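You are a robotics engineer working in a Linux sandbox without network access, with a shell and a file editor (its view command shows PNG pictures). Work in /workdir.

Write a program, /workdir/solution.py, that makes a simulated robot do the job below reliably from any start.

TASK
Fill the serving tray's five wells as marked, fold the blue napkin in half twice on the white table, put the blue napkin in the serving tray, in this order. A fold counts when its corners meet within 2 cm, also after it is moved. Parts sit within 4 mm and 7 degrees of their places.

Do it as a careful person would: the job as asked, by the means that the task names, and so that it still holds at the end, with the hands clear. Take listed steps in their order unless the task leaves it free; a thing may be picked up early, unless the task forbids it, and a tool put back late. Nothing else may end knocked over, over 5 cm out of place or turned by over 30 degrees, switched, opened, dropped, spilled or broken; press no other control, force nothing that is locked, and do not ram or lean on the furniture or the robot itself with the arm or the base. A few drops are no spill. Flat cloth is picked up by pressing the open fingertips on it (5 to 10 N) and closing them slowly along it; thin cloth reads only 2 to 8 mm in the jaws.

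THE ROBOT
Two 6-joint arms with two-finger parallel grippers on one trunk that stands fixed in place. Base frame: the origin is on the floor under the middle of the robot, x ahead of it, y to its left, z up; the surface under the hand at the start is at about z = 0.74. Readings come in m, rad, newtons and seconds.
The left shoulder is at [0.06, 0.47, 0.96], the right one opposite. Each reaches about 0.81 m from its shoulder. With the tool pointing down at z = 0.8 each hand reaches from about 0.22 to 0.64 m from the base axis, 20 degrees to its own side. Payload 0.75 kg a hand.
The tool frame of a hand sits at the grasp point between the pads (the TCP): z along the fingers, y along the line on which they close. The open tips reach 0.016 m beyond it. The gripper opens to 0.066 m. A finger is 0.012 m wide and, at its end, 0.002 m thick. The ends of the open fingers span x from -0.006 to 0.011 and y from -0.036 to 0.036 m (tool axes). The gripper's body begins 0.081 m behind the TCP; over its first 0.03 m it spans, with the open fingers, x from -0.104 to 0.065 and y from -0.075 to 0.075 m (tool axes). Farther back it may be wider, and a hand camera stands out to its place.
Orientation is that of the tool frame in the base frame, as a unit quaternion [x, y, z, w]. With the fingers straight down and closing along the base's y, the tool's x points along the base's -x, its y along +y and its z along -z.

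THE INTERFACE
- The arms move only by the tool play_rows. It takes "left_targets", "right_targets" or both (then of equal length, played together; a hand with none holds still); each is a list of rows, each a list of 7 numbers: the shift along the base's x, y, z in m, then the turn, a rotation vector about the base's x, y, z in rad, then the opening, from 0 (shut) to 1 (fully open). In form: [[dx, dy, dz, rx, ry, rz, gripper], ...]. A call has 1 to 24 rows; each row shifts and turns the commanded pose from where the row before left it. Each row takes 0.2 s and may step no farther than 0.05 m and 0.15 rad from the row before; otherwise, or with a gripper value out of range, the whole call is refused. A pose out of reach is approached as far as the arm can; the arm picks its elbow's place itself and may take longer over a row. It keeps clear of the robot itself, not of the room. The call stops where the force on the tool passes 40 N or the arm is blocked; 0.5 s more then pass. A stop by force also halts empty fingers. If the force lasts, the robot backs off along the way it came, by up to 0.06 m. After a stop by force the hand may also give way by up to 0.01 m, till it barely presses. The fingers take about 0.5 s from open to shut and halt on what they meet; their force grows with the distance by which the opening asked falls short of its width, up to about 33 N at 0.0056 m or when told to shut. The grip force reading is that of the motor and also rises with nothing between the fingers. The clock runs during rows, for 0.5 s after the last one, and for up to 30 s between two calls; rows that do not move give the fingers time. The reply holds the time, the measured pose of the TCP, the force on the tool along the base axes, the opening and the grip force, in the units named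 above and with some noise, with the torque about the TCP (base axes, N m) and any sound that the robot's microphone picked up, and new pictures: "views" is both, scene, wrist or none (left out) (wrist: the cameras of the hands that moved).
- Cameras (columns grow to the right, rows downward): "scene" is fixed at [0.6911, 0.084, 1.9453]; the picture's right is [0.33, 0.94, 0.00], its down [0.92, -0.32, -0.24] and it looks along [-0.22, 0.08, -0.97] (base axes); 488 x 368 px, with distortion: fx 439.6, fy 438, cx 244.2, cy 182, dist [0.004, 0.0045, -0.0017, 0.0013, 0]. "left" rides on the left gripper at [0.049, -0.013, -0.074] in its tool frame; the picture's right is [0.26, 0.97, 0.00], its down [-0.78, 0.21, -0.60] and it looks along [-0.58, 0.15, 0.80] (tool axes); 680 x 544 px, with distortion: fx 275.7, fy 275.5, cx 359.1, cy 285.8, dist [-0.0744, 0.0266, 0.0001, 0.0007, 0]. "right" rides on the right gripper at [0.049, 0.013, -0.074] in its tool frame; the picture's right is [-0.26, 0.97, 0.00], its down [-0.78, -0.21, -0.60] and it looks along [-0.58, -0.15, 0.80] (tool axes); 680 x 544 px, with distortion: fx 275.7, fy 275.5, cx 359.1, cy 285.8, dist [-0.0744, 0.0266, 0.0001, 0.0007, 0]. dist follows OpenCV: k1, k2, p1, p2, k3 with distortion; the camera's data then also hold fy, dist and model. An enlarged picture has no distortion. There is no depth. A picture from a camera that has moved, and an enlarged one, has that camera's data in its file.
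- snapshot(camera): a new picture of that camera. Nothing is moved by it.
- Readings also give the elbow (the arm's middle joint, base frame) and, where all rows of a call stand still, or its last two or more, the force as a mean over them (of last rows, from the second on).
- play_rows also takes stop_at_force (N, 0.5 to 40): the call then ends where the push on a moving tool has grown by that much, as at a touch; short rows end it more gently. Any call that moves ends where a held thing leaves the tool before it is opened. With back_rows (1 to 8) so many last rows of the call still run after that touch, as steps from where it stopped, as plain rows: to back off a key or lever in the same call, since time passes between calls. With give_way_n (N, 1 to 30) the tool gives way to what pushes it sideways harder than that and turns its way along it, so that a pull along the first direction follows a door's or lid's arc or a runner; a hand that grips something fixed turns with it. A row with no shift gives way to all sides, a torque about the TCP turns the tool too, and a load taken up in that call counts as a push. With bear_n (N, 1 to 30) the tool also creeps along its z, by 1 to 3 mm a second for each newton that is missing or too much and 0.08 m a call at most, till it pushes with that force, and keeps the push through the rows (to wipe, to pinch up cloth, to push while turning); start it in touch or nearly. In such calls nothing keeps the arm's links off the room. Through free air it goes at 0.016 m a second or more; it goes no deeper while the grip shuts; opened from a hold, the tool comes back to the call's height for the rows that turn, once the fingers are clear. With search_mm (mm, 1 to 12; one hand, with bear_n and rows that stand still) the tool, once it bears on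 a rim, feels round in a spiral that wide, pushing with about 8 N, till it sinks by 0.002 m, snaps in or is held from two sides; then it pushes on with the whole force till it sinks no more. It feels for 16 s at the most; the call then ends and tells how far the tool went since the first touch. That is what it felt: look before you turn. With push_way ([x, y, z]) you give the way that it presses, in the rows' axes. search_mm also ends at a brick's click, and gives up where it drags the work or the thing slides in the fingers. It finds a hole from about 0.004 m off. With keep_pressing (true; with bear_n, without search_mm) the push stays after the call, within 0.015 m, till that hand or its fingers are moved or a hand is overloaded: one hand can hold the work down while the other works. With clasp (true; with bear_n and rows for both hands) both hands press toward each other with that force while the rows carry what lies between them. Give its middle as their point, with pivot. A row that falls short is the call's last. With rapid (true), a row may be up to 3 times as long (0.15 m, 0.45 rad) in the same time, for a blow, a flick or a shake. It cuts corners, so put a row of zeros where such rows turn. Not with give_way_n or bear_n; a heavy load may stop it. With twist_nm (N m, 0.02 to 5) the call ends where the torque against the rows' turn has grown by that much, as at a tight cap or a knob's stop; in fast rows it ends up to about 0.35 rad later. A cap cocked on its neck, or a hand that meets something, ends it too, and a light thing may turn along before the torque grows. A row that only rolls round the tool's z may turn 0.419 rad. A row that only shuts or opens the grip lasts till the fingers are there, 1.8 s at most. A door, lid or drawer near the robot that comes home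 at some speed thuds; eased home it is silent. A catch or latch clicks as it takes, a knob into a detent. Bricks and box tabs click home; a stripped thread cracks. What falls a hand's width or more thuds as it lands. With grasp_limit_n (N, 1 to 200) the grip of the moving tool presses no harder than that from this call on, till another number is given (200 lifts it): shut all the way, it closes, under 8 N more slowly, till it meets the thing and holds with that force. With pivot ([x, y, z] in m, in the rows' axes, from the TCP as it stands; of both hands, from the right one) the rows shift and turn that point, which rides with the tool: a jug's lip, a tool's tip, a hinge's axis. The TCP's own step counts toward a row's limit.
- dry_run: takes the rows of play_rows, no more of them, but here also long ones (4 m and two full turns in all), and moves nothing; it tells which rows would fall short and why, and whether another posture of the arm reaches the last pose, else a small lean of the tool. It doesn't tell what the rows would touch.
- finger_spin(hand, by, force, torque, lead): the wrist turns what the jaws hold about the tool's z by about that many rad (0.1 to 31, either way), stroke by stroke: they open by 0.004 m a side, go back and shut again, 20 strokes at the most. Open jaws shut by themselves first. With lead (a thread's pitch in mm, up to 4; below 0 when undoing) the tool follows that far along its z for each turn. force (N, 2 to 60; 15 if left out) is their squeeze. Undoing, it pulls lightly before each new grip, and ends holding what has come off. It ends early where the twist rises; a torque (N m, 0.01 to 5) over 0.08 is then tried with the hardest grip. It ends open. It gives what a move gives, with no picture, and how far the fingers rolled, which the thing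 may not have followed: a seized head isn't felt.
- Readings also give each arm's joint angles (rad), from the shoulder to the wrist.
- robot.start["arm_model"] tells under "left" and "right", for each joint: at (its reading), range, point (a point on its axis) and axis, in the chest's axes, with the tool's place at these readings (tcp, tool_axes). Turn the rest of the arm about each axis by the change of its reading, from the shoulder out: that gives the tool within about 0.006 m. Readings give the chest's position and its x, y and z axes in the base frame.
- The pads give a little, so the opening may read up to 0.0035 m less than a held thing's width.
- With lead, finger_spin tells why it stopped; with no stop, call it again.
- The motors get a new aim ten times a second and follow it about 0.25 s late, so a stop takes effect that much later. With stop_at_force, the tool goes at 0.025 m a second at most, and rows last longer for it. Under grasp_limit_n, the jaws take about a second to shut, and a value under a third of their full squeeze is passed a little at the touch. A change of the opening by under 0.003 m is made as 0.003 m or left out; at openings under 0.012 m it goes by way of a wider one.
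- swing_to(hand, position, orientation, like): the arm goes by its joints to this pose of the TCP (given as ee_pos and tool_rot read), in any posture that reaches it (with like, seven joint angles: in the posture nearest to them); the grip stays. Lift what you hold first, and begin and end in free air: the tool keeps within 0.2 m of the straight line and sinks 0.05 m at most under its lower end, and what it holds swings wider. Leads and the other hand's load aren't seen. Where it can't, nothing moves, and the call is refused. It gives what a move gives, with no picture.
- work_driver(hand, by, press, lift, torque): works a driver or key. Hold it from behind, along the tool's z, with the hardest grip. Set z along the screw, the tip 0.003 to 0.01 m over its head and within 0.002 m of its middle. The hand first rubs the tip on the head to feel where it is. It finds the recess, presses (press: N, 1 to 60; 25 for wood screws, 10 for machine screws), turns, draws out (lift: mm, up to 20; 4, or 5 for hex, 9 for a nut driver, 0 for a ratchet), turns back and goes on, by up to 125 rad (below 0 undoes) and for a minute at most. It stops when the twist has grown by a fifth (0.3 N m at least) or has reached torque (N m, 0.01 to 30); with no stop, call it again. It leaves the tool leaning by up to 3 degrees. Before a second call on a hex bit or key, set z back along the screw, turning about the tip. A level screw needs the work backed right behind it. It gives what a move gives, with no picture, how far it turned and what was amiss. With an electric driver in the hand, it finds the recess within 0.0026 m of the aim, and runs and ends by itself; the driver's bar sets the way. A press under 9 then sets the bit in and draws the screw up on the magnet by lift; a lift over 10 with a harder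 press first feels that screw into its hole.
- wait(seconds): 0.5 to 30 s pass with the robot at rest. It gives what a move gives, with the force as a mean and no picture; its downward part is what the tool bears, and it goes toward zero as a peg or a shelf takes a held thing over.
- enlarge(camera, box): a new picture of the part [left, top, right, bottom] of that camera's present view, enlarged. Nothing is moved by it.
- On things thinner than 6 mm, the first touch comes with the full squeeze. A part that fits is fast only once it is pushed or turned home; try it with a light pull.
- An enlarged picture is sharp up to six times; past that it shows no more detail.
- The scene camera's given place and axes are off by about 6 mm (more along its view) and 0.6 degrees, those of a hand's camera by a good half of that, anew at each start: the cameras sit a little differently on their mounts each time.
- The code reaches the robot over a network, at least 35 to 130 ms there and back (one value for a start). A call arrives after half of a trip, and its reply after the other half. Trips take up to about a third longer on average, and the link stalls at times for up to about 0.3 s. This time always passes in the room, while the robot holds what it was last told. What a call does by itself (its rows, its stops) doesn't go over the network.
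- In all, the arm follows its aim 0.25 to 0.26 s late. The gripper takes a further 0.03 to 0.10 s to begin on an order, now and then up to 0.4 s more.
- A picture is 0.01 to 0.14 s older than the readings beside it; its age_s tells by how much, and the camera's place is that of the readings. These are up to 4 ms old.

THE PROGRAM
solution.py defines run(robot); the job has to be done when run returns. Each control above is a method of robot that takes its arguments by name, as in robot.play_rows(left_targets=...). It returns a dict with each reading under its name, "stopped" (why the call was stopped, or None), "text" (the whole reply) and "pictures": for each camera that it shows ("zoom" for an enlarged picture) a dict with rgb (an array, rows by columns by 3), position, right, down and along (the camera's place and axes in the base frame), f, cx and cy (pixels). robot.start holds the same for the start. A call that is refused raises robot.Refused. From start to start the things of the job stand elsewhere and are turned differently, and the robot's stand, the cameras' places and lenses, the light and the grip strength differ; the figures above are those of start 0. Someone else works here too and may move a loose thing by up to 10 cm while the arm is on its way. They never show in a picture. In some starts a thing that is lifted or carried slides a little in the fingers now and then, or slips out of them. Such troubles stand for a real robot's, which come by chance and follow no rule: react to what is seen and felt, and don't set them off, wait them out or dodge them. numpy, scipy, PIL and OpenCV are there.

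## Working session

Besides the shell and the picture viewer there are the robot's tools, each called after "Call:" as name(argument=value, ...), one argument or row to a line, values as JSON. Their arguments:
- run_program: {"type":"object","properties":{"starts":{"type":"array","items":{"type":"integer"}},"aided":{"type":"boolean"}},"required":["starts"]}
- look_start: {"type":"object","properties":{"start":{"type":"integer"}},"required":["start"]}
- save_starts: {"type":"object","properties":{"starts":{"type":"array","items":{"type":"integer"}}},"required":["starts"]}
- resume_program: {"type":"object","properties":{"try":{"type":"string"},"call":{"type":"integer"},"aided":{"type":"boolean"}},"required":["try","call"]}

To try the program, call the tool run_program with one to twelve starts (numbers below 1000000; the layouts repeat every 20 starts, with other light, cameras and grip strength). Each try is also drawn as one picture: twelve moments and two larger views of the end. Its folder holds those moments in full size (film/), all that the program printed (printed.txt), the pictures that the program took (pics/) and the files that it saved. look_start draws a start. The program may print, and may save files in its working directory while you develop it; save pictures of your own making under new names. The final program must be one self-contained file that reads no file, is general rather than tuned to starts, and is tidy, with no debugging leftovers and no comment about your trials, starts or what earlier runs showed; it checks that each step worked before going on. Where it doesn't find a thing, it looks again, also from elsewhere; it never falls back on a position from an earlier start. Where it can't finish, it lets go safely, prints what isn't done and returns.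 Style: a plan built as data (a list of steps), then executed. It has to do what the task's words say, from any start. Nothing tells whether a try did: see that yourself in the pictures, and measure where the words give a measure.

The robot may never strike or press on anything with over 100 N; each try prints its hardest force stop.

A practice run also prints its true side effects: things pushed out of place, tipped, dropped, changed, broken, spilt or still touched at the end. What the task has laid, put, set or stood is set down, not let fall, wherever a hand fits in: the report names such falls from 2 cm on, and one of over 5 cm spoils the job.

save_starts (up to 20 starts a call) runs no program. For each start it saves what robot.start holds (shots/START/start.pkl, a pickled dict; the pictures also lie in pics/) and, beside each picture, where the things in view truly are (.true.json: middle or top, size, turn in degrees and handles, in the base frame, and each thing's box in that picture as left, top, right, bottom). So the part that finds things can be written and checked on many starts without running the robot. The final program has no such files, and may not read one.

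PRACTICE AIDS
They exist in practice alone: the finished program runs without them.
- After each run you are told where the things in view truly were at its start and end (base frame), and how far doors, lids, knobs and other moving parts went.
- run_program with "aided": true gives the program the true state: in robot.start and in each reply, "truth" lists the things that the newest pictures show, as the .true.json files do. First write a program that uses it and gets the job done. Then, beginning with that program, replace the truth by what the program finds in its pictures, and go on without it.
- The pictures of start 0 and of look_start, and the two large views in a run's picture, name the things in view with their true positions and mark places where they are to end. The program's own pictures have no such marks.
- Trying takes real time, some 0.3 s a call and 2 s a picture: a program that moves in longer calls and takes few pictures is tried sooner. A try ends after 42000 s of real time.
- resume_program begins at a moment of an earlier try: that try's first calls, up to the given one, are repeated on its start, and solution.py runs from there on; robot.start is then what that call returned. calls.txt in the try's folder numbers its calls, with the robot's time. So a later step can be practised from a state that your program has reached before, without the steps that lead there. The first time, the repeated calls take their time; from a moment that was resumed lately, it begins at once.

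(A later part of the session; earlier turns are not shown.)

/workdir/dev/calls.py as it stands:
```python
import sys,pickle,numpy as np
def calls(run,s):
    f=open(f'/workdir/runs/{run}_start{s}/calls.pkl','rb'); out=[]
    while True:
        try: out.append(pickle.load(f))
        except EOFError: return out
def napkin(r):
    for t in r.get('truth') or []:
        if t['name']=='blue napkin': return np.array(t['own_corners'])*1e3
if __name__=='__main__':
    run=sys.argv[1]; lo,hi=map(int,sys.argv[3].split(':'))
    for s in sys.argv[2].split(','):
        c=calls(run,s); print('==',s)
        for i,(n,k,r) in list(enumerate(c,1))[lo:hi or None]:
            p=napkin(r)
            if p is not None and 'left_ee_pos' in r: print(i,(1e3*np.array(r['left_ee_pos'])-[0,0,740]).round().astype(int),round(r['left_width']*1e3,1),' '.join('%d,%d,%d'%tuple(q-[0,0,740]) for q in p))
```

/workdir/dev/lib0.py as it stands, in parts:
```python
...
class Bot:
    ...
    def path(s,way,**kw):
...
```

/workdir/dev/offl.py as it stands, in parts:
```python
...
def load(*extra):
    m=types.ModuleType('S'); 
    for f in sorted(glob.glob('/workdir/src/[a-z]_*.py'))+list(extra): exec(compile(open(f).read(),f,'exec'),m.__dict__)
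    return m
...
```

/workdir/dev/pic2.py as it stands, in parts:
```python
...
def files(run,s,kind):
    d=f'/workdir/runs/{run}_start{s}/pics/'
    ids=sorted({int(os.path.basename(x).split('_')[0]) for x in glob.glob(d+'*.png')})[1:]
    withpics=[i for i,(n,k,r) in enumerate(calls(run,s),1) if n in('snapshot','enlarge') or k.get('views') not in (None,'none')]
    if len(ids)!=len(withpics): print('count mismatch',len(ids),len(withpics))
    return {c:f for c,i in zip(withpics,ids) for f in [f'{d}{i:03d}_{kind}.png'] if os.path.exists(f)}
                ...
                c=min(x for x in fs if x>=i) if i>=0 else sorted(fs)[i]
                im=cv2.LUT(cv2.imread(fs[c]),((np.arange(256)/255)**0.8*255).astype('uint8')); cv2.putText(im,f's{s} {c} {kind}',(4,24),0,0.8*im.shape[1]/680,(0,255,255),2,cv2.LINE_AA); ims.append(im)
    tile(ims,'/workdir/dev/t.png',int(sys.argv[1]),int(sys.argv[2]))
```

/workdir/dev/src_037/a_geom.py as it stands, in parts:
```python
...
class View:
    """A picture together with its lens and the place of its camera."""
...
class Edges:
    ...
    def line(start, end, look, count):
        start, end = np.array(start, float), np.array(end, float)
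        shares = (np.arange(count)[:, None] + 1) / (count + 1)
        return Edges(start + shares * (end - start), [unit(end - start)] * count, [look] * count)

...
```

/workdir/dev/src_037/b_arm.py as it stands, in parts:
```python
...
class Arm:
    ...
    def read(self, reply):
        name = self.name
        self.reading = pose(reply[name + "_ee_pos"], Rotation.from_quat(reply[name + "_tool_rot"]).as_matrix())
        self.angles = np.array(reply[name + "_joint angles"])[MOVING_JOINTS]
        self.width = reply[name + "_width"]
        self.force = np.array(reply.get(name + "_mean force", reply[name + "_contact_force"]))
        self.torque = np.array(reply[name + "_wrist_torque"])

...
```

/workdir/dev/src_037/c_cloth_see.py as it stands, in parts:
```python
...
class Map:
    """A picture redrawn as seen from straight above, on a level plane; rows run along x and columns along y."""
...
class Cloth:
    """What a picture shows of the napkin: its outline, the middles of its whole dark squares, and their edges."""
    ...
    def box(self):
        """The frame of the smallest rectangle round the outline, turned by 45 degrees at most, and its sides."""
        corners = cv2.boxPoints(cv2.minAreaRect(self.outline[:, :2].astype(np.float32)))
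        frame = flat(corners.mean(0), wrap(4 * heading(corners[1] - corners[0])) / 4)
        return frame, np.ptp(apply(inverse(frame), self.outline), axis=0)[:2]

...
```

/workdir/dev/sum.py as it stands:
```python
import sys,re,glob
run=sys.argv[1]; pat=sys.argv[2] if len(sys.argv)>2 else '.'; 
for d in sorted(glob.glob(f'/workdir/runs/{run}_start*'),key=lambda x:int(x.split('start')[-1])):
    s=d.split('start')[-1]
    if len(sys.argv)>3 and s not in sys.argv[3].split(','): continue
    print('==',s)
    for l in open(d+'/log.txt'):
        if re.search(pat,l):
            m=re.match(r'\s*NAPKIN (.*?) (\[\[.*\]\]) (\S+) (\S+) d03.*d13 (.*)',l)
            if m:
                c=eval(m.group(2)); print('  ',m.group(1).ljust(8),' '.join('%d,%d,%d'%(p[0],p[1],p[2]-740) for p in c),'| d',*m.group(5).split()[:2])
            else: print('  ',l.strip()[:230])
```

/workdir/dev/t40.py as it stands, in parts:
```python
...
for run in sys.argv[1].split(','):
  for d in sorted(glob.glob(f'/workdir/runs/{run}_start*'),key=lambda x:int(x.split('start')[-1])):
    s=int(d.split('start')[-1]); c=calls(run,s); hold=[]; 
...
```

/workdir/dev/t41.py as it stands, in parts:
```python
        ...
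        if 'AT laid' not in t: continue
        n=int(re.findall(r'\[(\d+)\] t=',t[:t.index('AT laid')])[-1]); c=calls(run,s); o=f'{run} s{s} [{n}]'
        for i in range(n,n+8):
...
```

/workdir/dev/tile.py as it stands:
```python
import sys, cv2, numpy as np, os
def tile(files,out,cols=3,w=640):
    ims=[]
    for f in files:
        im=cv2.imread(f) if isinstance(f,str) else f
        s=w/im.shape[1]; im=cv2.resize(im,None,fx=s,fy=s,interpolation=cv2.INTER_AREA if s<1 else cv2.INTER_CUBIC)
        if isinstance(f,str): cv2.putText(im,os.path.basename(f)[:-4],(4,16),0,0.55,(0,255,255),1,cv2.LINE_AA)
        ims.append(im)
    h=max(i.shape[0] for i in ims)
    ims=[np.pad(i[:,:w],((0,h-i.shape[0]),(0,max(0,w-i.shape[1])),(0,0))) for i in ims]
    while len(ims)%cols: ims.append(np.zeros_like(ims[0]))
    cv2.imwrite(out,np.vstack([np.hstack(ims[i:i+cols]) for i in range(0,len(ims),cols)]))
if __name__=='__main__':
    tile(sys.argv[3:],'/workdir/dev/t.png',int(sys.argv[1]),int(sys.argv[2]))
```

```bash
cd /workdir && python3 dev/sum.py 038 'VARIANT|test lift|WIDTH 0.0|SPREAD|FOLD2|TRIAL|TROUBLE|AT laid' | sed "s/'tail.*'rlag'/rlag/; s/, 'tilt.*//" | cut -c1-170
```

```text
== 0
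   VARIANT {rlag: 0.0, 'behind': 0.0
   SPREAD fold1 367 [[3, 366, 1], [2, 1, 1], [-2, -1, 1], [-13, 364, 2]] at [519, -333] top 0.76 0.51
   test lift 0.4
   test lift 2.3
   AT laid tip off [-42, 38, 16] corners from goal [[2, 69, 23], [2, 1, 1], [-1, -2, 1], [-8, 53, 35]] top 0.775 w 1.9
   SPREAD left off 10 [[6, -3, 1], [2, 1, 1], [-2, -1, 1], [-4, -4, 2]] at [538, -81] top 0.765 0.26
   FOLD2 misses closed, open [[12, -1], [14, 0]]
   TRIAL w 10.6 10.6 was [[6, -3], [-4, -4]] [[0, 0], [-1, 0]] [[1, 0], [0, 1]] [[1, 1], [0, 0]] top 0.764 call 85
   TRIAL w 11.0 10.6 was [[6, -5], [-5, -4]] [[0, 0], [0, 0]] [[-1, -1], [0, 0]] [[-1, -1], [0, 0]] top 0.765 call 104
== 1
   VARIANT {rlag: 0.0, 'behind': 0.012
   SPREAD fold1 374 [[2, 370, 1], [-1, 4, 1], [1, -4, 1], [-5, 364, 2]] at [527, -295] top 0.764 0.52
   test lift 2.2
   AT laid tip off [-41, 38, 13] corners from goal [[0, 64, 30], [-4, -11, 1], [-2, -16, 1], [-7, 54, 33]] top 0.775 w 1.6
   SPREAD left off 16 [[5, 12, 4], [-1, 3, 1], [1, -3, 2], [-1, 12, 3]] at [553, -92] top 0.761 0.27
   FOLD2 misses closed, open [[3, 5], [6, -3]]
   TRIAL w 8.8 8.4 was [[5, 12], [-1, 12]] [[1, 3], [1, 0]] [[11, 17], [1, 2]] [[12, 17], [1, 2]] top 0.76 call 71
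   TRIAL w 8.4 8.0 was [[19, 29], [0, 14]] [[1, 1], [1, 0]] [[1, 2], [0, 1]] [[3, 1], [0, 0]] top 0.761 call 90
== 3
   VARIANT {rlag: 0.0, 'behind': -0.01
   SPREAD fold1 370 [[0, 368, 1], [1, 2, 1], [-1, -2, 1], [-12, 363, 2]] at [522, -319] top 0.759 0.51
   test lift 1.8
   AT laid tip off [-46, 42, 11] corners from goal [[0, 67, 25], [0, 4, 1], [-1, 1, 1], [-10, 55, 32]] top 0.772 w 1.8
   SPREAD left off 14 [[9, 1, 2], [1, 1, 1], [-1, -1, 1], [-5, -4, 3]] at [547, -79] top 0.759 0.27
   FOLD2 misses closed, open [[13, 8], [15, 10]]
   TRIAL w 9.0 8.7 was [[9, 2], [-4, -4]] [[1, 1], [1, -1]] [[1, 1], [0, 0]] [[2, 0], [0, 0]] top 0.765 call 87
   TRIAL w 2.3 2.3 was [[11, 3], [-4, -4]] [[1, -1], [0, 0]] [[1, 3], [0, 3]] [[-1, 6], [-3, 7]] top 0.766 call 98
== 4
   VARIANT {rlag: 0.004, 'behind': 0.0
   SPREAD fold1 370 [[2, 367, 1], [1, 3, 1], [-1, -3, 1], [-9, 362, 2]] at [528, -280] top 0.759 0.51
   test lift 1.7
   AT laid tip off [-45, 40, 11] corners from goal [[2, 59, 29], [1, 4, 1], [-1, -1, 1], [-8, 53, 32]] top 0.772 w 2.0
   SPREAD left off 11 [[1, -3, 2], [1, 2, 1], [-1, -2, 1], [-8, -4, 2]] at [552, -63] top 0.766 0.26
   FOLD2 misses closed, open [[5, 12], [7, 1]]
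   TRIAL w 3.9 3.4 was [[1, -2], [-7, -4]] [[1, 6], [0, 6]] [[1, 7], [-1, 7]] [[1, 10], [-1, 10]] top 0.764 call 90
   TRIAL w 3.4 2.8 was [[1, 7], [-9, 5]] [[4, 9], [3, 3]] [[10, 14], [3, 6]] [[9, 13], [2, 8]] top 0.765 call 101
== 6
   VARIANT {rlag: 0.004, 'behind': 0.012
   SPREAD fold1 371 [[0, 369, 1], [0, 3, 1], [0, -3, 1], [-10, 361, 2]] at [523, -291] top 0.758 0.52
   test lift 1.9
   AT laid tip off [-46, 38, 12] corners from goal [[1, 64, 27], [6, 3, 1], [4, -2, 1], [-10, 54, 32]] top 0.772 w 1.9
   SPREAD left off 12 [[-2, 3, 2], [0, 3, 1], [0, -3, 1], [-11, 1, 2]] at [547, -76] top 0.763 0.27
   FOLD2 misses closed, open [[10, 1], [11, 10]]
   TRIAL w 3.1 2.9 was [[-1, 3], [-11, 3]] [[0, 5], [-1, 4]] [[0, 5], [-1, 3]] [[1, 7], [-1, 5]] top 0.764 call 96
   TRIAL w 3.6 2.6 was [[-2, 10], [-12, 9]] [[4, 6], [0, 0]] [[9, 14], [0, 1]] [[9, 12], [1, 2]] top 0.763 call 115
== 7
   VARIANT {rlag: 0.004, 'behind': -0.01
   SPREAD fold1 373 [[3, 371, 1], [1, 2, 1], [-1, -2, 1], [-6, 366, 2]] at [526, -286] top 0.763 0.52
   closed right [-2.9 15.6  4.5] [ 1.4 -1.   1. ] WIDTH 0.0
   test lift 1.6
   AT laid tip off [-47, 41, 9] corners from goal [[0, 67, 21], [-7, 1, 1], [-8, -3, 1], [-11, 52, 32]] top 0.779 w 2.0
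   SPREAD left off 10 [[8, 1, 1], [1, 1, 1], [-1, -1, 1], [-2, -1, 2]] at [544, -73] top 0.779 0.26
   FOLD2 misses closed, open [[4, 18], [8, 4]]
   TRIAL w 3.6 2.8 was [[7, -1], [-1, -1]] [[-1, 3], [-1, 1]] [[-3, 3], [-4, 3]] [[-3, 4], [-5, 3]] top 0.782 call 87
   TRIAL w 4.0 2.8 was [[3, 4], [-7, 0]] [[0, 2], [0, 2]] [[0, 2], [1, 4]] [[-1, 2], [0, 4]] top 0.781 call 98
== 9
   VARIANT {rlag: 0.0, 'behind': 0.0
   SPREAD fold1 368 [[9, 367, 1], [1, 1, 1], [-1, -1, 1], [-9, 366, 2]] at [526, -315] top 0.76 0.53
   test lift 1.5
   AT laid tip off [-46, 39, 13] corners from goal [[8, 63, 27], [3, 6, 1], [4, 4, 2], [-5, 53, 35]] top 0.775 w 2.2
   SPREAD left off 13 [[8, -1, 2], [0, 0, 1], [0, 0, 2], [-5, -4, 3]] at [544, -58] top 0.768 0.27
   FOLD2 misses closed, open [[19, -6], [18, 10]]
   TRIAL w 5.3 2.5 was [[7, -2], [-5, -3]] [[0, 3], [-1, 3]] [[0, 5], [-2, 7]] [[-1, 8], [-2, 10]] top 0.766 call 85
   TRIAL w 6.8 2.5 was [[5, 7], [-8, 6]] [[0, 0], [0, 0]] [[-1, 0], [0, 0]] [[1, 0], [0, 0]] top 0.768 call 96
== 10
   VARIANT {rlag: 0.0, 'behind': 0.012
   SPREAD fold1 369 [[3, 368, 1], [0, 2, 1], [0, -2, 1], [-9, 364, 2]] at [510, -320] top 0.761 0.51
   test lift 1.7
   AT laid tip off [-43, 39, 14] corners from goal [[1, 73, 22], [3, -2, 1], [2, -5, 1], [-8, 54, 34]] top 0.782 w 2.0
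   SPREAD left off 12 [[1, 7, 2], [0, 2, 1], [0, -2, 1], [-10, 4, 2]] at [526, -105] top 0.78 0.27
   FOLD2 misses closed, open [[9, 12], [11, 5]]
   TRIAL w 6.1 2.4 was [[2, 6], [-9, 5]] [[-1, 0], [1, 0]] [[2, 7], [3, 7]] [[2, 8], [1, 10]] top 0.77 call 79
   TRIAL w 3.4 2.7 was [[3, 14], [-9, 14]] [[1, 0], [2, 1]] [[2, 4], [1, 2]] [[2, 5], [2, 3]] top 0.764 call 98
== 14
   VARIANT {rlag: 0.0, 'behind': -0.01
   SPREAD fold1 369 [[3, 367, 1], [1, 2, 1], [-1, -2, 1], [-11, 362, 2]] at [515, -310] top 0.758 0.52
   test lift 1.7
   AT laid tip off [-47, 42, 10] corners from goal [[0, 70, 27], [1, 4, 1], [0, 0, 1], [-9, 52, 33]] top 0.781 w 2.1
   SPREAD left off 11 [[2, 1, 1], [0, 2, 1], [0, -2, 1], [-8, -3, 2]] at [541, -79] top 0.78 0.27
   FOLD2 misses closed, open [[7, 13], [9, 7]]
   TRIAL w 2.7 2.7 was [[2, 1], [-8, -2]] [[5, 10], [2, 1]] [[5, 7], [-1, 4]] [[8, 9], [0, 5]] top 0.78 call 79
   TRIAL w 3.8 2.1 was [[7, 12], [-8, 0]] [[1, -1], [0, 0]] [[0, -2], [0, 1]] [[1, -2], [0, 1]] top 0.779 call 90
== 17
   VARIANT {rlag: 0.004, 'behind': 0.0
   SPREAD fold1 372 [[2, 369, 1], [2, 3, 1], [-2, -3, 1], [-11, 363, 2]] at [546, -276] top 0.763 0.52
   closed right [-3.7 14.   4.5] [ 0.9 -0.3  1.3] WIDTH 0.0
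   test lift 2.4
   AT laid tip off [-44, 40, 13] corners from goal [[-5, 71, 14], [4, 5, 1], [0, 0, 1], [-7, 54, 34]] top 0.774 w 2.0
   SPREAD left off 10 [[5, -7, 3], [2, 2, 1], [-2, -2, 2], [-4, -6, 2]] at [563, -58] top 0.766 0.26
   FOLD2 misses closed, open [[11, 3], [13, -2]]
   TRIAL w 11.6 11.2 was [[6, -7], [-4, -6]] [[-1, 0], [-1, 0]] [[-1, 0], [-1, 0]] [[-3, -1], [-2, 1]] top 0.765 call 95
   TRIAL w 10.4 9.6 was [[5, -8], [-5, -6]] [[-1, 2], [-1, 1]] [[-1, 1], [-1, 1]] [[0, 1], [-1, 1]] top 0.765 call 106
== 18
   VARIANT {rlag: 0.004, 'behind': 0.012
   SPREAD fold1 368 [[6, 367, 1], [1, 1, 1], [-1, -1, 1], [-8, 362, 2]] at [536, -301] top 0.762 0.51
   closed right [-2.2 15.2  4.9] [ 1.2 -0.6  1.3] WIDTH 0.0
   test lift 1.4
   AT laid tip off [-44, 38, 17] corners from goal [[-6, 81, 7], [-2, -3, 1], [-3, -5, 1], [-6, 53, 37]] top 0.788 w 2.2
   SPREAD left off 13 [[9, -1, 2], [1, 1, 1], [-1, -1, 1], [-4, -1, 2]] at [547, -81] top 0.787 0.26
   FOLD2 misses closed, open [[5, 18], [9, -5]]
   TRIAL w 6.8 4.0 was [[8, -1], [-4, -2]] [[-3, 2], [-4, 3]] [[-5, 0], [-5, 7]] [[-1, 2], [-5, 8]] top 0.797 call 90
   TRIAL w 3.6 2.5 was [[6, 4], [-11, 2]] [[0, 2], [0, 1]] [[0, 1], [0, 0]] [[2, 4], [0, 0]] top 0.783 call 101
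== 19
   VARIANT {rlag: 0.004, 'behind': -0.01
   SPREAD fold1 370 [[0, 367, 1], [0, 3, 1], [0, -3, 1], [-8, 362, 2]] at [526, -286] top 0.764 0.52
   test lift 2.0
   AT laid tip off [-47, 42, 8] corners from goal [[-2, 58, 31], [2, 13, 1], [2, 8, 1], [-10, 55, 28]] top 0.771 w 2.0
   SPREAD left off 11 [[0, 1, 3], [0, 3, 1], [0, -3, 1], [-9, -3, 3]] at [558, -54] top 0.764 0.27
   FOLD2 misses closed, open [[14, -9], [11, 21]]
   TRIAL w 3.9 3.1 was [[0, 1], [-10, -1]] [[1, 5], [0, 4]] [[2, 8], [1, 7]] [[2, 9], [0, 9]] top 0.763 call 71
   TRIAL w 3.5 2.7 was [[2, 9], [-10, 6]] [[0, 2], [1, 1]] [[3, 7], [1, 5]] [[3, 6], [1, 6]] top 0.765 call 90
```

```bash
cd /workdir && grep -n -A14 "FOLD2" runs/038_start1/log.txt | cut -c1-200; grep -A22 "FOLD2" runs/038_start14/log.txt | cut -c1-200; python3 dev/pic2.py 4 400 038:1:zoom:60 038:1:left:64,66,67 038:14:zoom:70 038:14:left:72,74,75 038:0:zoom:76 038:0:left:78,80,81
```

```text
103:FOLD2 misses closed, open [[3, 5], [6, -3]]
104-STEP lay the napkin in the tray 60
105-[61] t=123.6 (697) | l [240.2 560.  999.9] e[-0.  -0.1 -0.1] F[-4. -4. -4.] w46.2 | r [ 239.4 -500.   999.8] e[-0.5  0.3 -0.1] F[ 5. -2.  3.] w43.8 
106-[64] t=128.0 (702) | l [450.6  79.6 855.5] e[-1.4 -2.4  0.5] F[-9.  9. -1.] w58.2 
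107-    bearings left 77 0.65 2.1 [-0.5 -2.   2.2 -3.4 -1.6  0.5] [-0.3 -1.2  0.1]
108-[65] t=129.2 (703) | l [455.6  76.1 785.8] e[2.2 0.3 3.2] F[-3.  2.  2.] w58.2 
109-[66] t=132.4 (707) | l [455.   75.8 763.9] e[  1.5   0.1 -18.7] F[-4.  4.  6.] w58.4 
110-    pressed left [0.2 1.5 3.2] [0.1 0.2 0. ]
111-[67] t=135.9 (734) | l [461.   43.  760.6] e[3.  1.5 1. ] F[-9. 10.  7.] w8.8 
112-    closed left [3.  2.8 4.4] [-0.2 -0.1 -0.1] WIDTH 8.8
113-    NAPKIN closed [[557, -85, 743], [551, -98, 741], [553, -103, 742], [551, -88, 743]] 0.762 0.26 d03 d12 d01 d23 d02 d13 7 5 14 15 18 10
114-[68] t=137.7 (754) | l [458.2  63.5 829.3] e[-0.8 -6.9  3.4] F[ 13. -14.  -3.] w8.4 
115-[69] t=139.4 (765) | l [453.9  92.6 770.8] e[-2.2 -7.7  2.9] F[ 2. -3.  3.] w8.4 
116-[70] t=140.8 (776) | l [449.7 103.6 772.7] e[-2.5 -9.   2.2] F[  9. -10.  -5.] w40.4 
117-    NAPKIN opened [[559, -26, 741], [544, -53, 741], [545, -59, 742], [543, -42, 743]] 0.76 0.29 d03 d12 d01 d23 d02 d13 23 6 31 17 36 11
FOLD2 misses closed, open [[7, 13], [9, 7]]
STEP lay the napkin in the tray 60
[61] t=124.5 (633) | l [ 240.1  561.2 1000.2] e[0.2 1.1 0.3] F[-4. -2. -3.] w45.6 | r [ 240.1 -499.8 1000.2] e[0.1 0.5 0.5] F[ 3. -3.  2.] w43.9 
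[64] t=129.3 (639) | r [454.6 -52.7 847.3] e[ 4.4 -7.2 -3.5] F[-10. -10.   1.] w61.9 
    bearings right 113 0.61 0.7 [-0.4  0.2  0.7 -1.4  1.1  0.5] [0. 0. 0.]
[65] t=130.8 (642) | r [451.1 -48.9 766.6] e[ 4.2 -5.6 -1.4] F[-9. -9.  3.] w61.9 
[66] t=133.4 (659) | r [449.7 -39.  762.8] e[ 2.9  4.3 -5. ] F[-5. -6.  9.] w62.2 
    pressed right [0.1 1.8 6.5] [ 0.5 -0.3 -0. ]
[67] t=137.1 (685) | r [ 455.2 -110.8  762.7] e[-6.5 16.6  0. ] F[ 5.  8. 11.] w61.9 
    dragged right [  5.7 -69.6   6.4]
[68] t=138.5 (691) | r [ 459.8 -128.2  852.1] e[  4.5 -11.   -5. ] F[-1.  1. -4.] w61.9 
[69] t=142.7 (694) | l [ 239.1  560.2 1000.8] e[-0.8  0.1  0.9] F[5. 3. 2.] w45.6 | r [ 246.7 -511.9  994.7] e[  6.7 -12.3  -5.1] F[5. 1. 2.] w61.9 
[72] t=147.4 (700) | l [391.4   7.2 847.9] e[-0.3  0.1  0.6] F[-4.  9.  2.] w57.5 
    bearings left 49 0.63 1.4 [-0.5 -2.6  0.7 -4.2 -0.3  1.5] [-0.2 -1.6  0.4]
[73] t=148.8 (701) | l [421.8  11.7 784.4] e[ 0.7  2.7 -0.4] F[-4.  8.  4.] w57.5 
[74] t=152.0 (714) | l [423.2  10.  764.5] e[  2.2   1.2 -20.2] F[-6. 11.  6.] w58.2 
    pressed left [1.  2.9 1.7] [0.7 0.  0. ]
[75] t=155.5 (742) | l [436.8 -23.6 762.1] e[ 6.2 -0.5  1.7] F[-6. 11.  8.] w2.7 
    closed left [7.4 2.8 3.8] [-0.  -0.5  0.7] WIDTH 2.7
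    NAPKIN closed [[561, -135, 742], [557, -145, 741], [556, -149, 741], [551, -150, 742]] 0.782 0.25 d03 d12 d01 d23 d02 d13 18 4 11 5 15 8
[76] t=158.0 (764) | l [435.3   2.2 826. ] e[-4.4 -5.2  0. ] F[ 4. -7. -4.] w2.7 
[77] t=159.6 (779) | l [431.1  27.5 773.2] e[-3.5 -7.6  5.3] F[ 2. -3.  2.] w2.7 
[78] t=161.1 (791) | l [423.7  39.2 775.8] e[-3.3 -8.   3.1] F[ 10. -12.  -3.] w40.1 
```

View /workdir/dev/t.png

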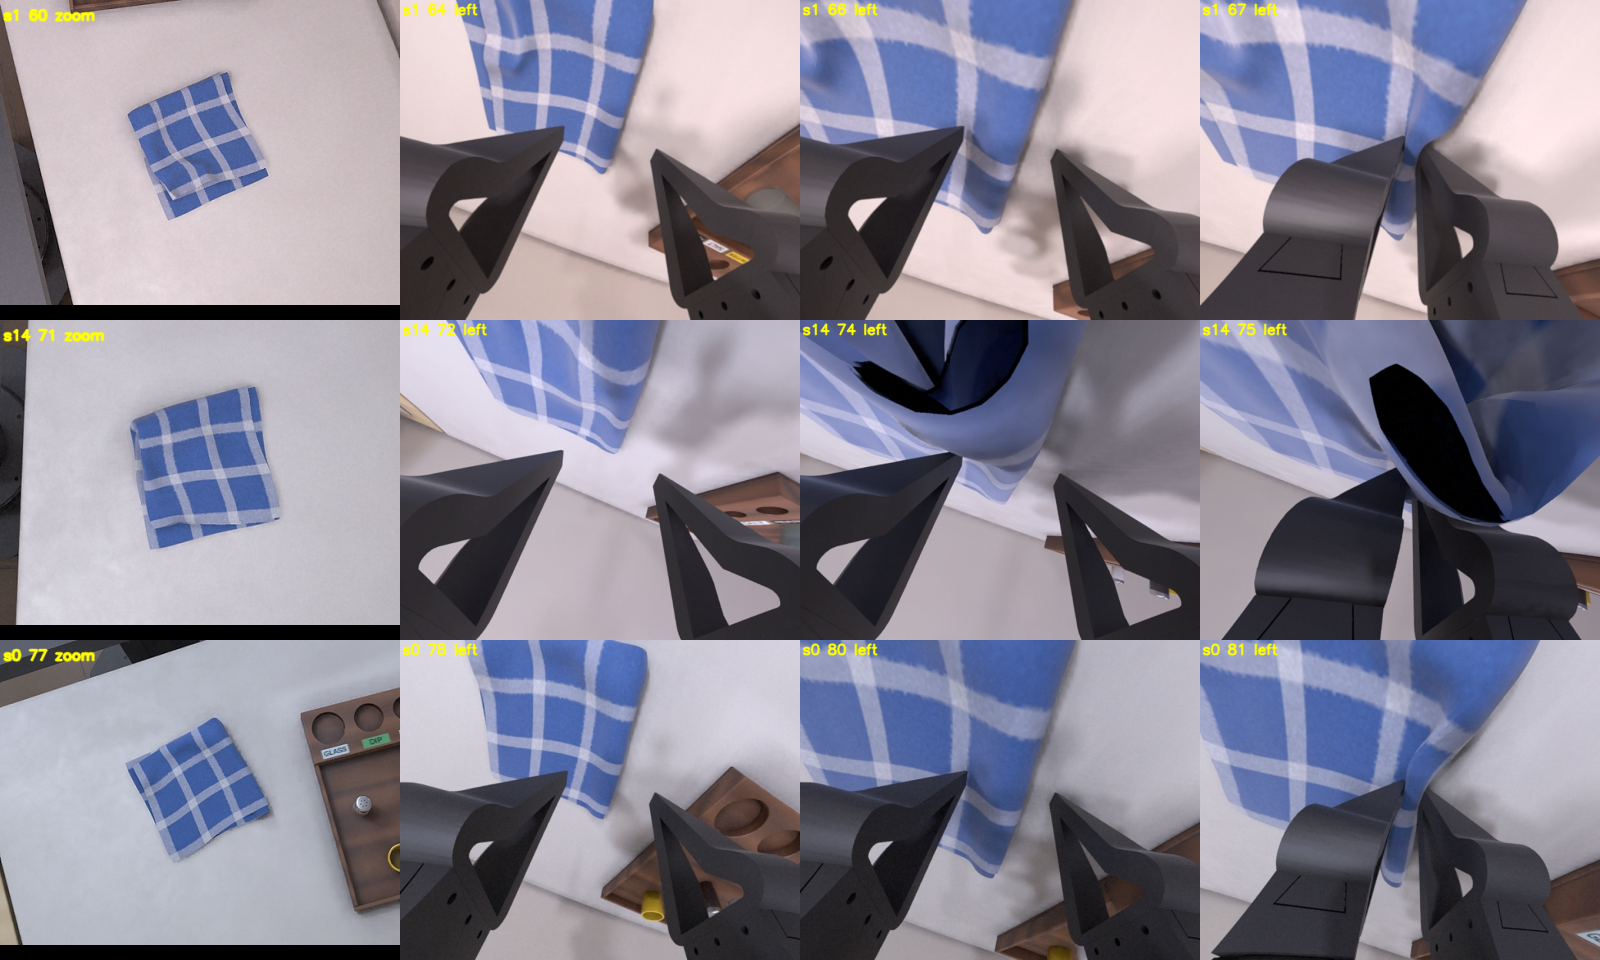

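```bash
cd /workdir && python3 - <<'EOF'
import sys; sys.path.insert(0,'dev')
from pic2 import files
import cv2, numpy as np
from tile import tile
ims=[]
for s in (1,14,4,6):
    fs=files('038',s,'zoom'); ks=sorted(fs)[-4:]
    for c in ks:
        im=cv2.imread(fs[c]); h,w=im.shape[:2]; im=im[h//5:h*4//5,w//5:w*4//5].copy(); cv2.putText(im,f's{s} {c}',(4,24),0,0.8,(0,255,255),2); ims.append(im)
tile(ims,'dev/t.png',4,400)
EOF
```

```text
(no output)
```

View /workdir/dev/t.png

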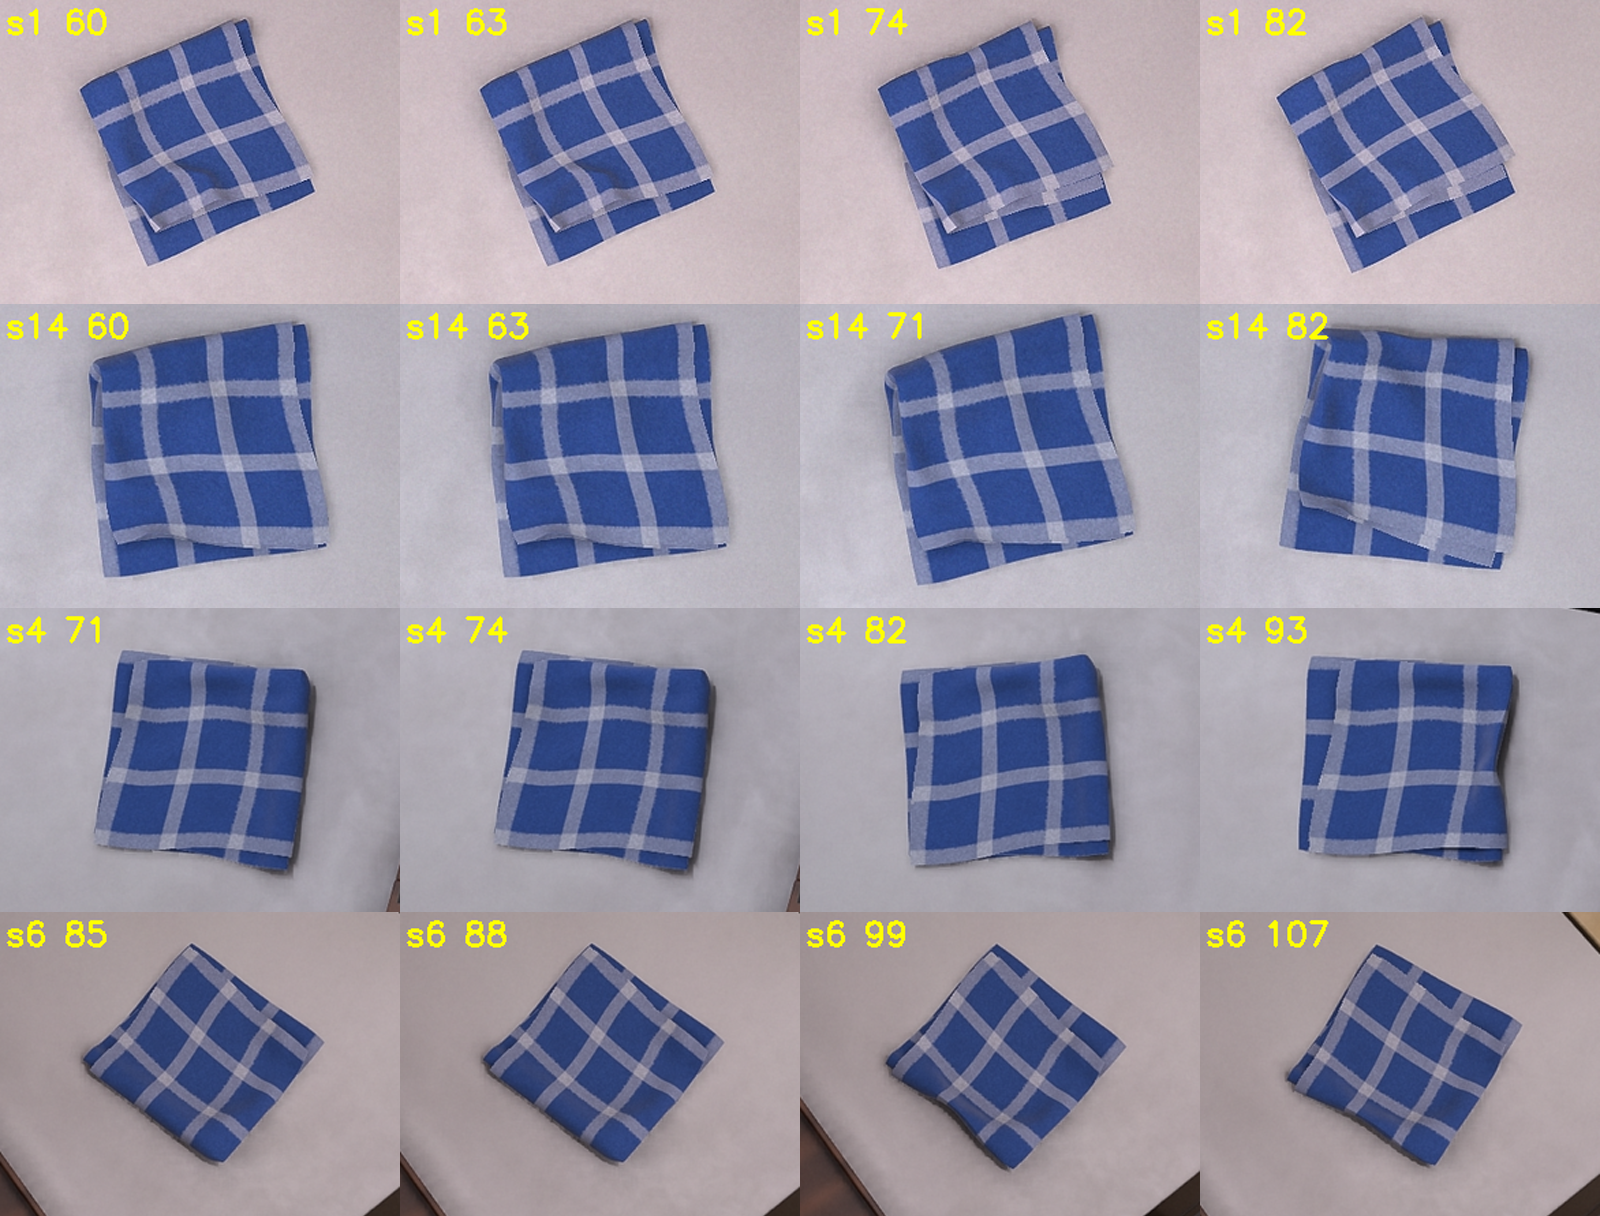

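```bash
cd /workdir && cat dev/offl.py | head -30; cat > dev/sq.py <<'EOF'
"""rectified views of the napkin after the second fold (or at the end); usage sq.py RUN [marker]"""
import sys,re,json,glob; sys.path.insert(0,'/workdir/dev')
import cv2, numpy as np, offl
from pic2 import files
from tile import tile
S=offl.load()
run=sys.argv[1]; mark=sys.argv[2] if len(sys.argv)>2 else 'FOLD2'
def pic(f):
    j=json.load(open(f[:-4]+'.json')); j['rgb']=cv2.imread(f)[...,::-1]; return j
ims=[]
for d in sorted(glob.glob(f'/workdir/runs/{run}_start*'),key=lambda d:int(d.split('start')[1])):
    s=int(d.split('start')[1]); t=open(d+'/log.txt').read()
    if mark not in t: continue
    n=int(re.findall(r'\[(\d+)\] t=',t[:t.index(mark)])[-1]); fs=files(run,s,'zoom'); c=min(x for x in fs if x>=n)
    v=S.View(pic(fs[c])); cl=S.Cloth(v,0.747,S.WORK_AREA); m=cl.box()[0][:2,3]
    p=S.Map(v,m-0.12,m+0.12,0.747,0.0006); im=np.ascontiguousarray(np.clip(p.shade*235,0,255).astype('uint8')[::-1,::-1,::-1])
    for k in range(0,400,33): cv2.line(im,(k,392),(k,400),(0,0,255),1); cv2.line(im,(392,k),(400,k),(0,0,255),1)
    cv2.putText(im,f's{s}',(4,20),0,0.7,(0,0,0),2); ims.append(im)
tile(ims,'/workdir/dev/t.png',4,400)
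EOF
python3 dev/sq.py 038
```

```text
"""offline harness: loads src + extras, builds arms from a saved start"""
import sys, glob, types, pickle
sys.path.insert(0,'/workdir/dev')
def load(*extra):
    m=types.ModuleType('S'); 
    for f in sorted(glob.glob('/workdir/src/[a-z]_*.py'))+list(extra): exec(compile(open(f).read(),f,'exec'),m.__dict__)
    return m
def start(s): return pickle.load(open(f'/workdir/shots/{s}/start.pkl','rb'))
```

View /workdir/dev/t.png

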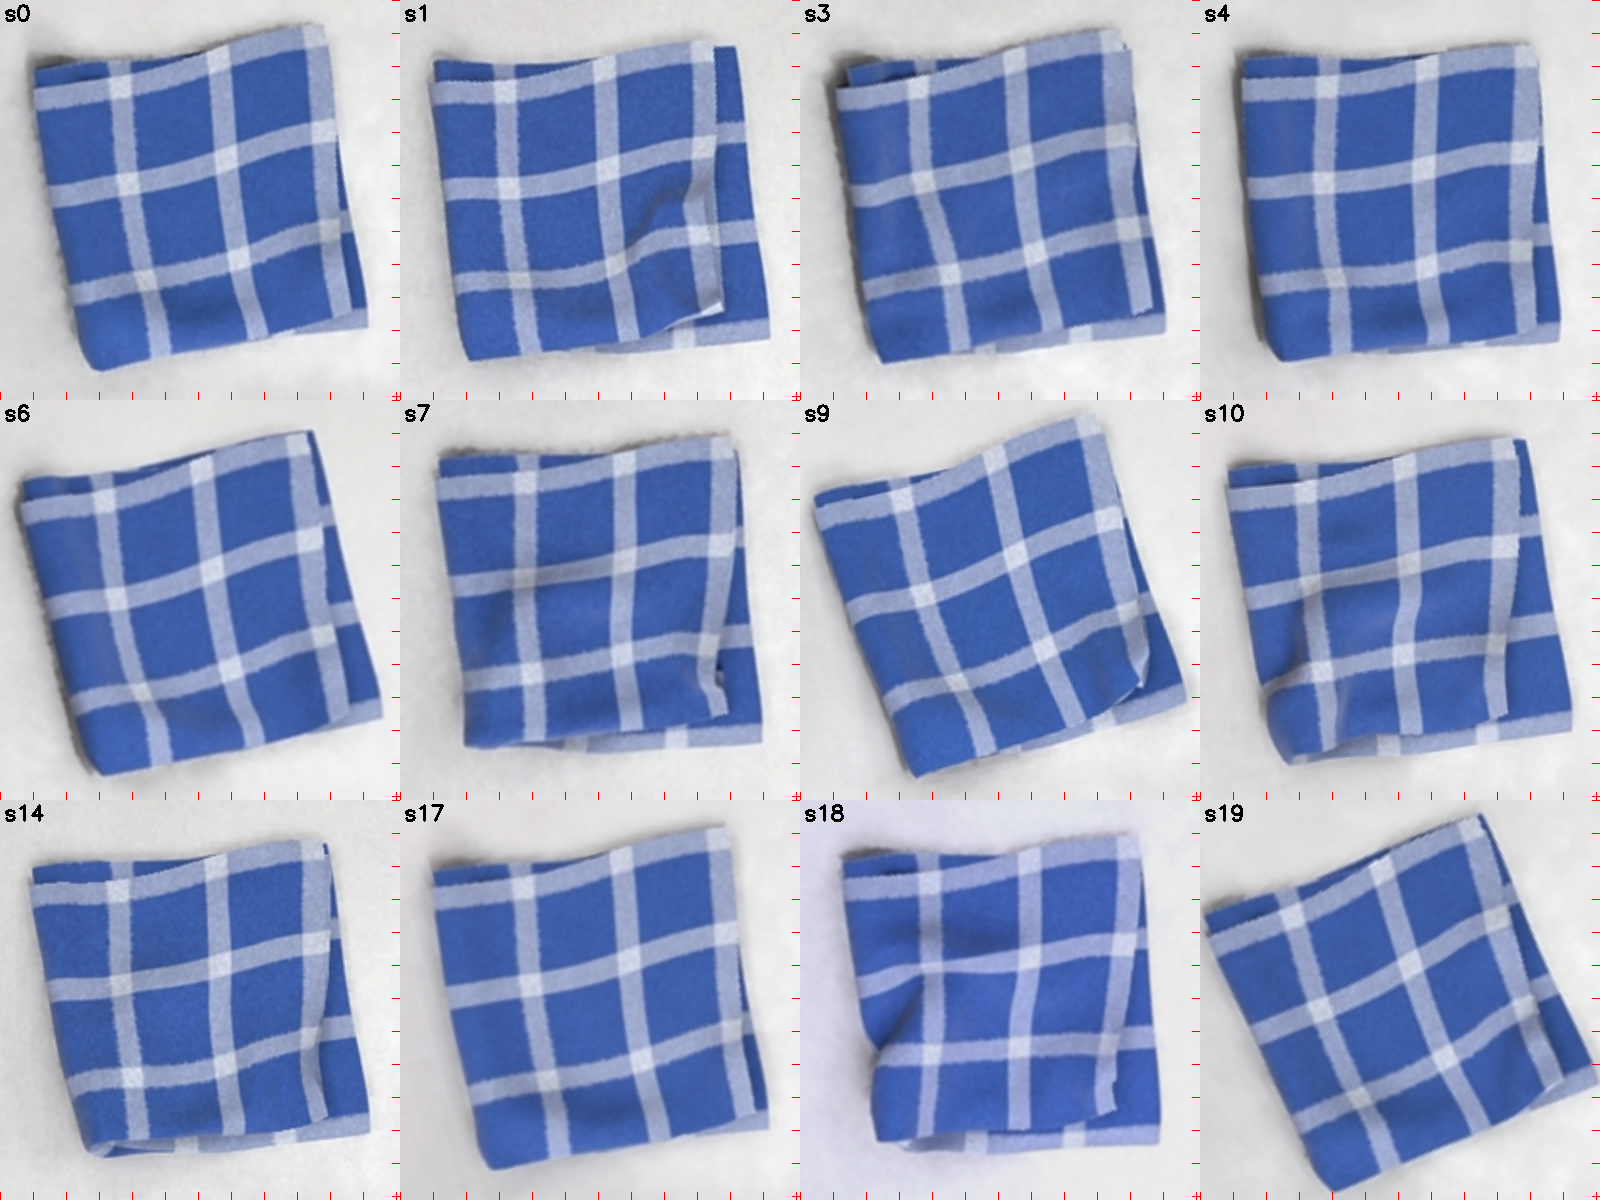

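```bash
cd /workdir && python3 dev/sq.py 036
```

```text
(no output)
```

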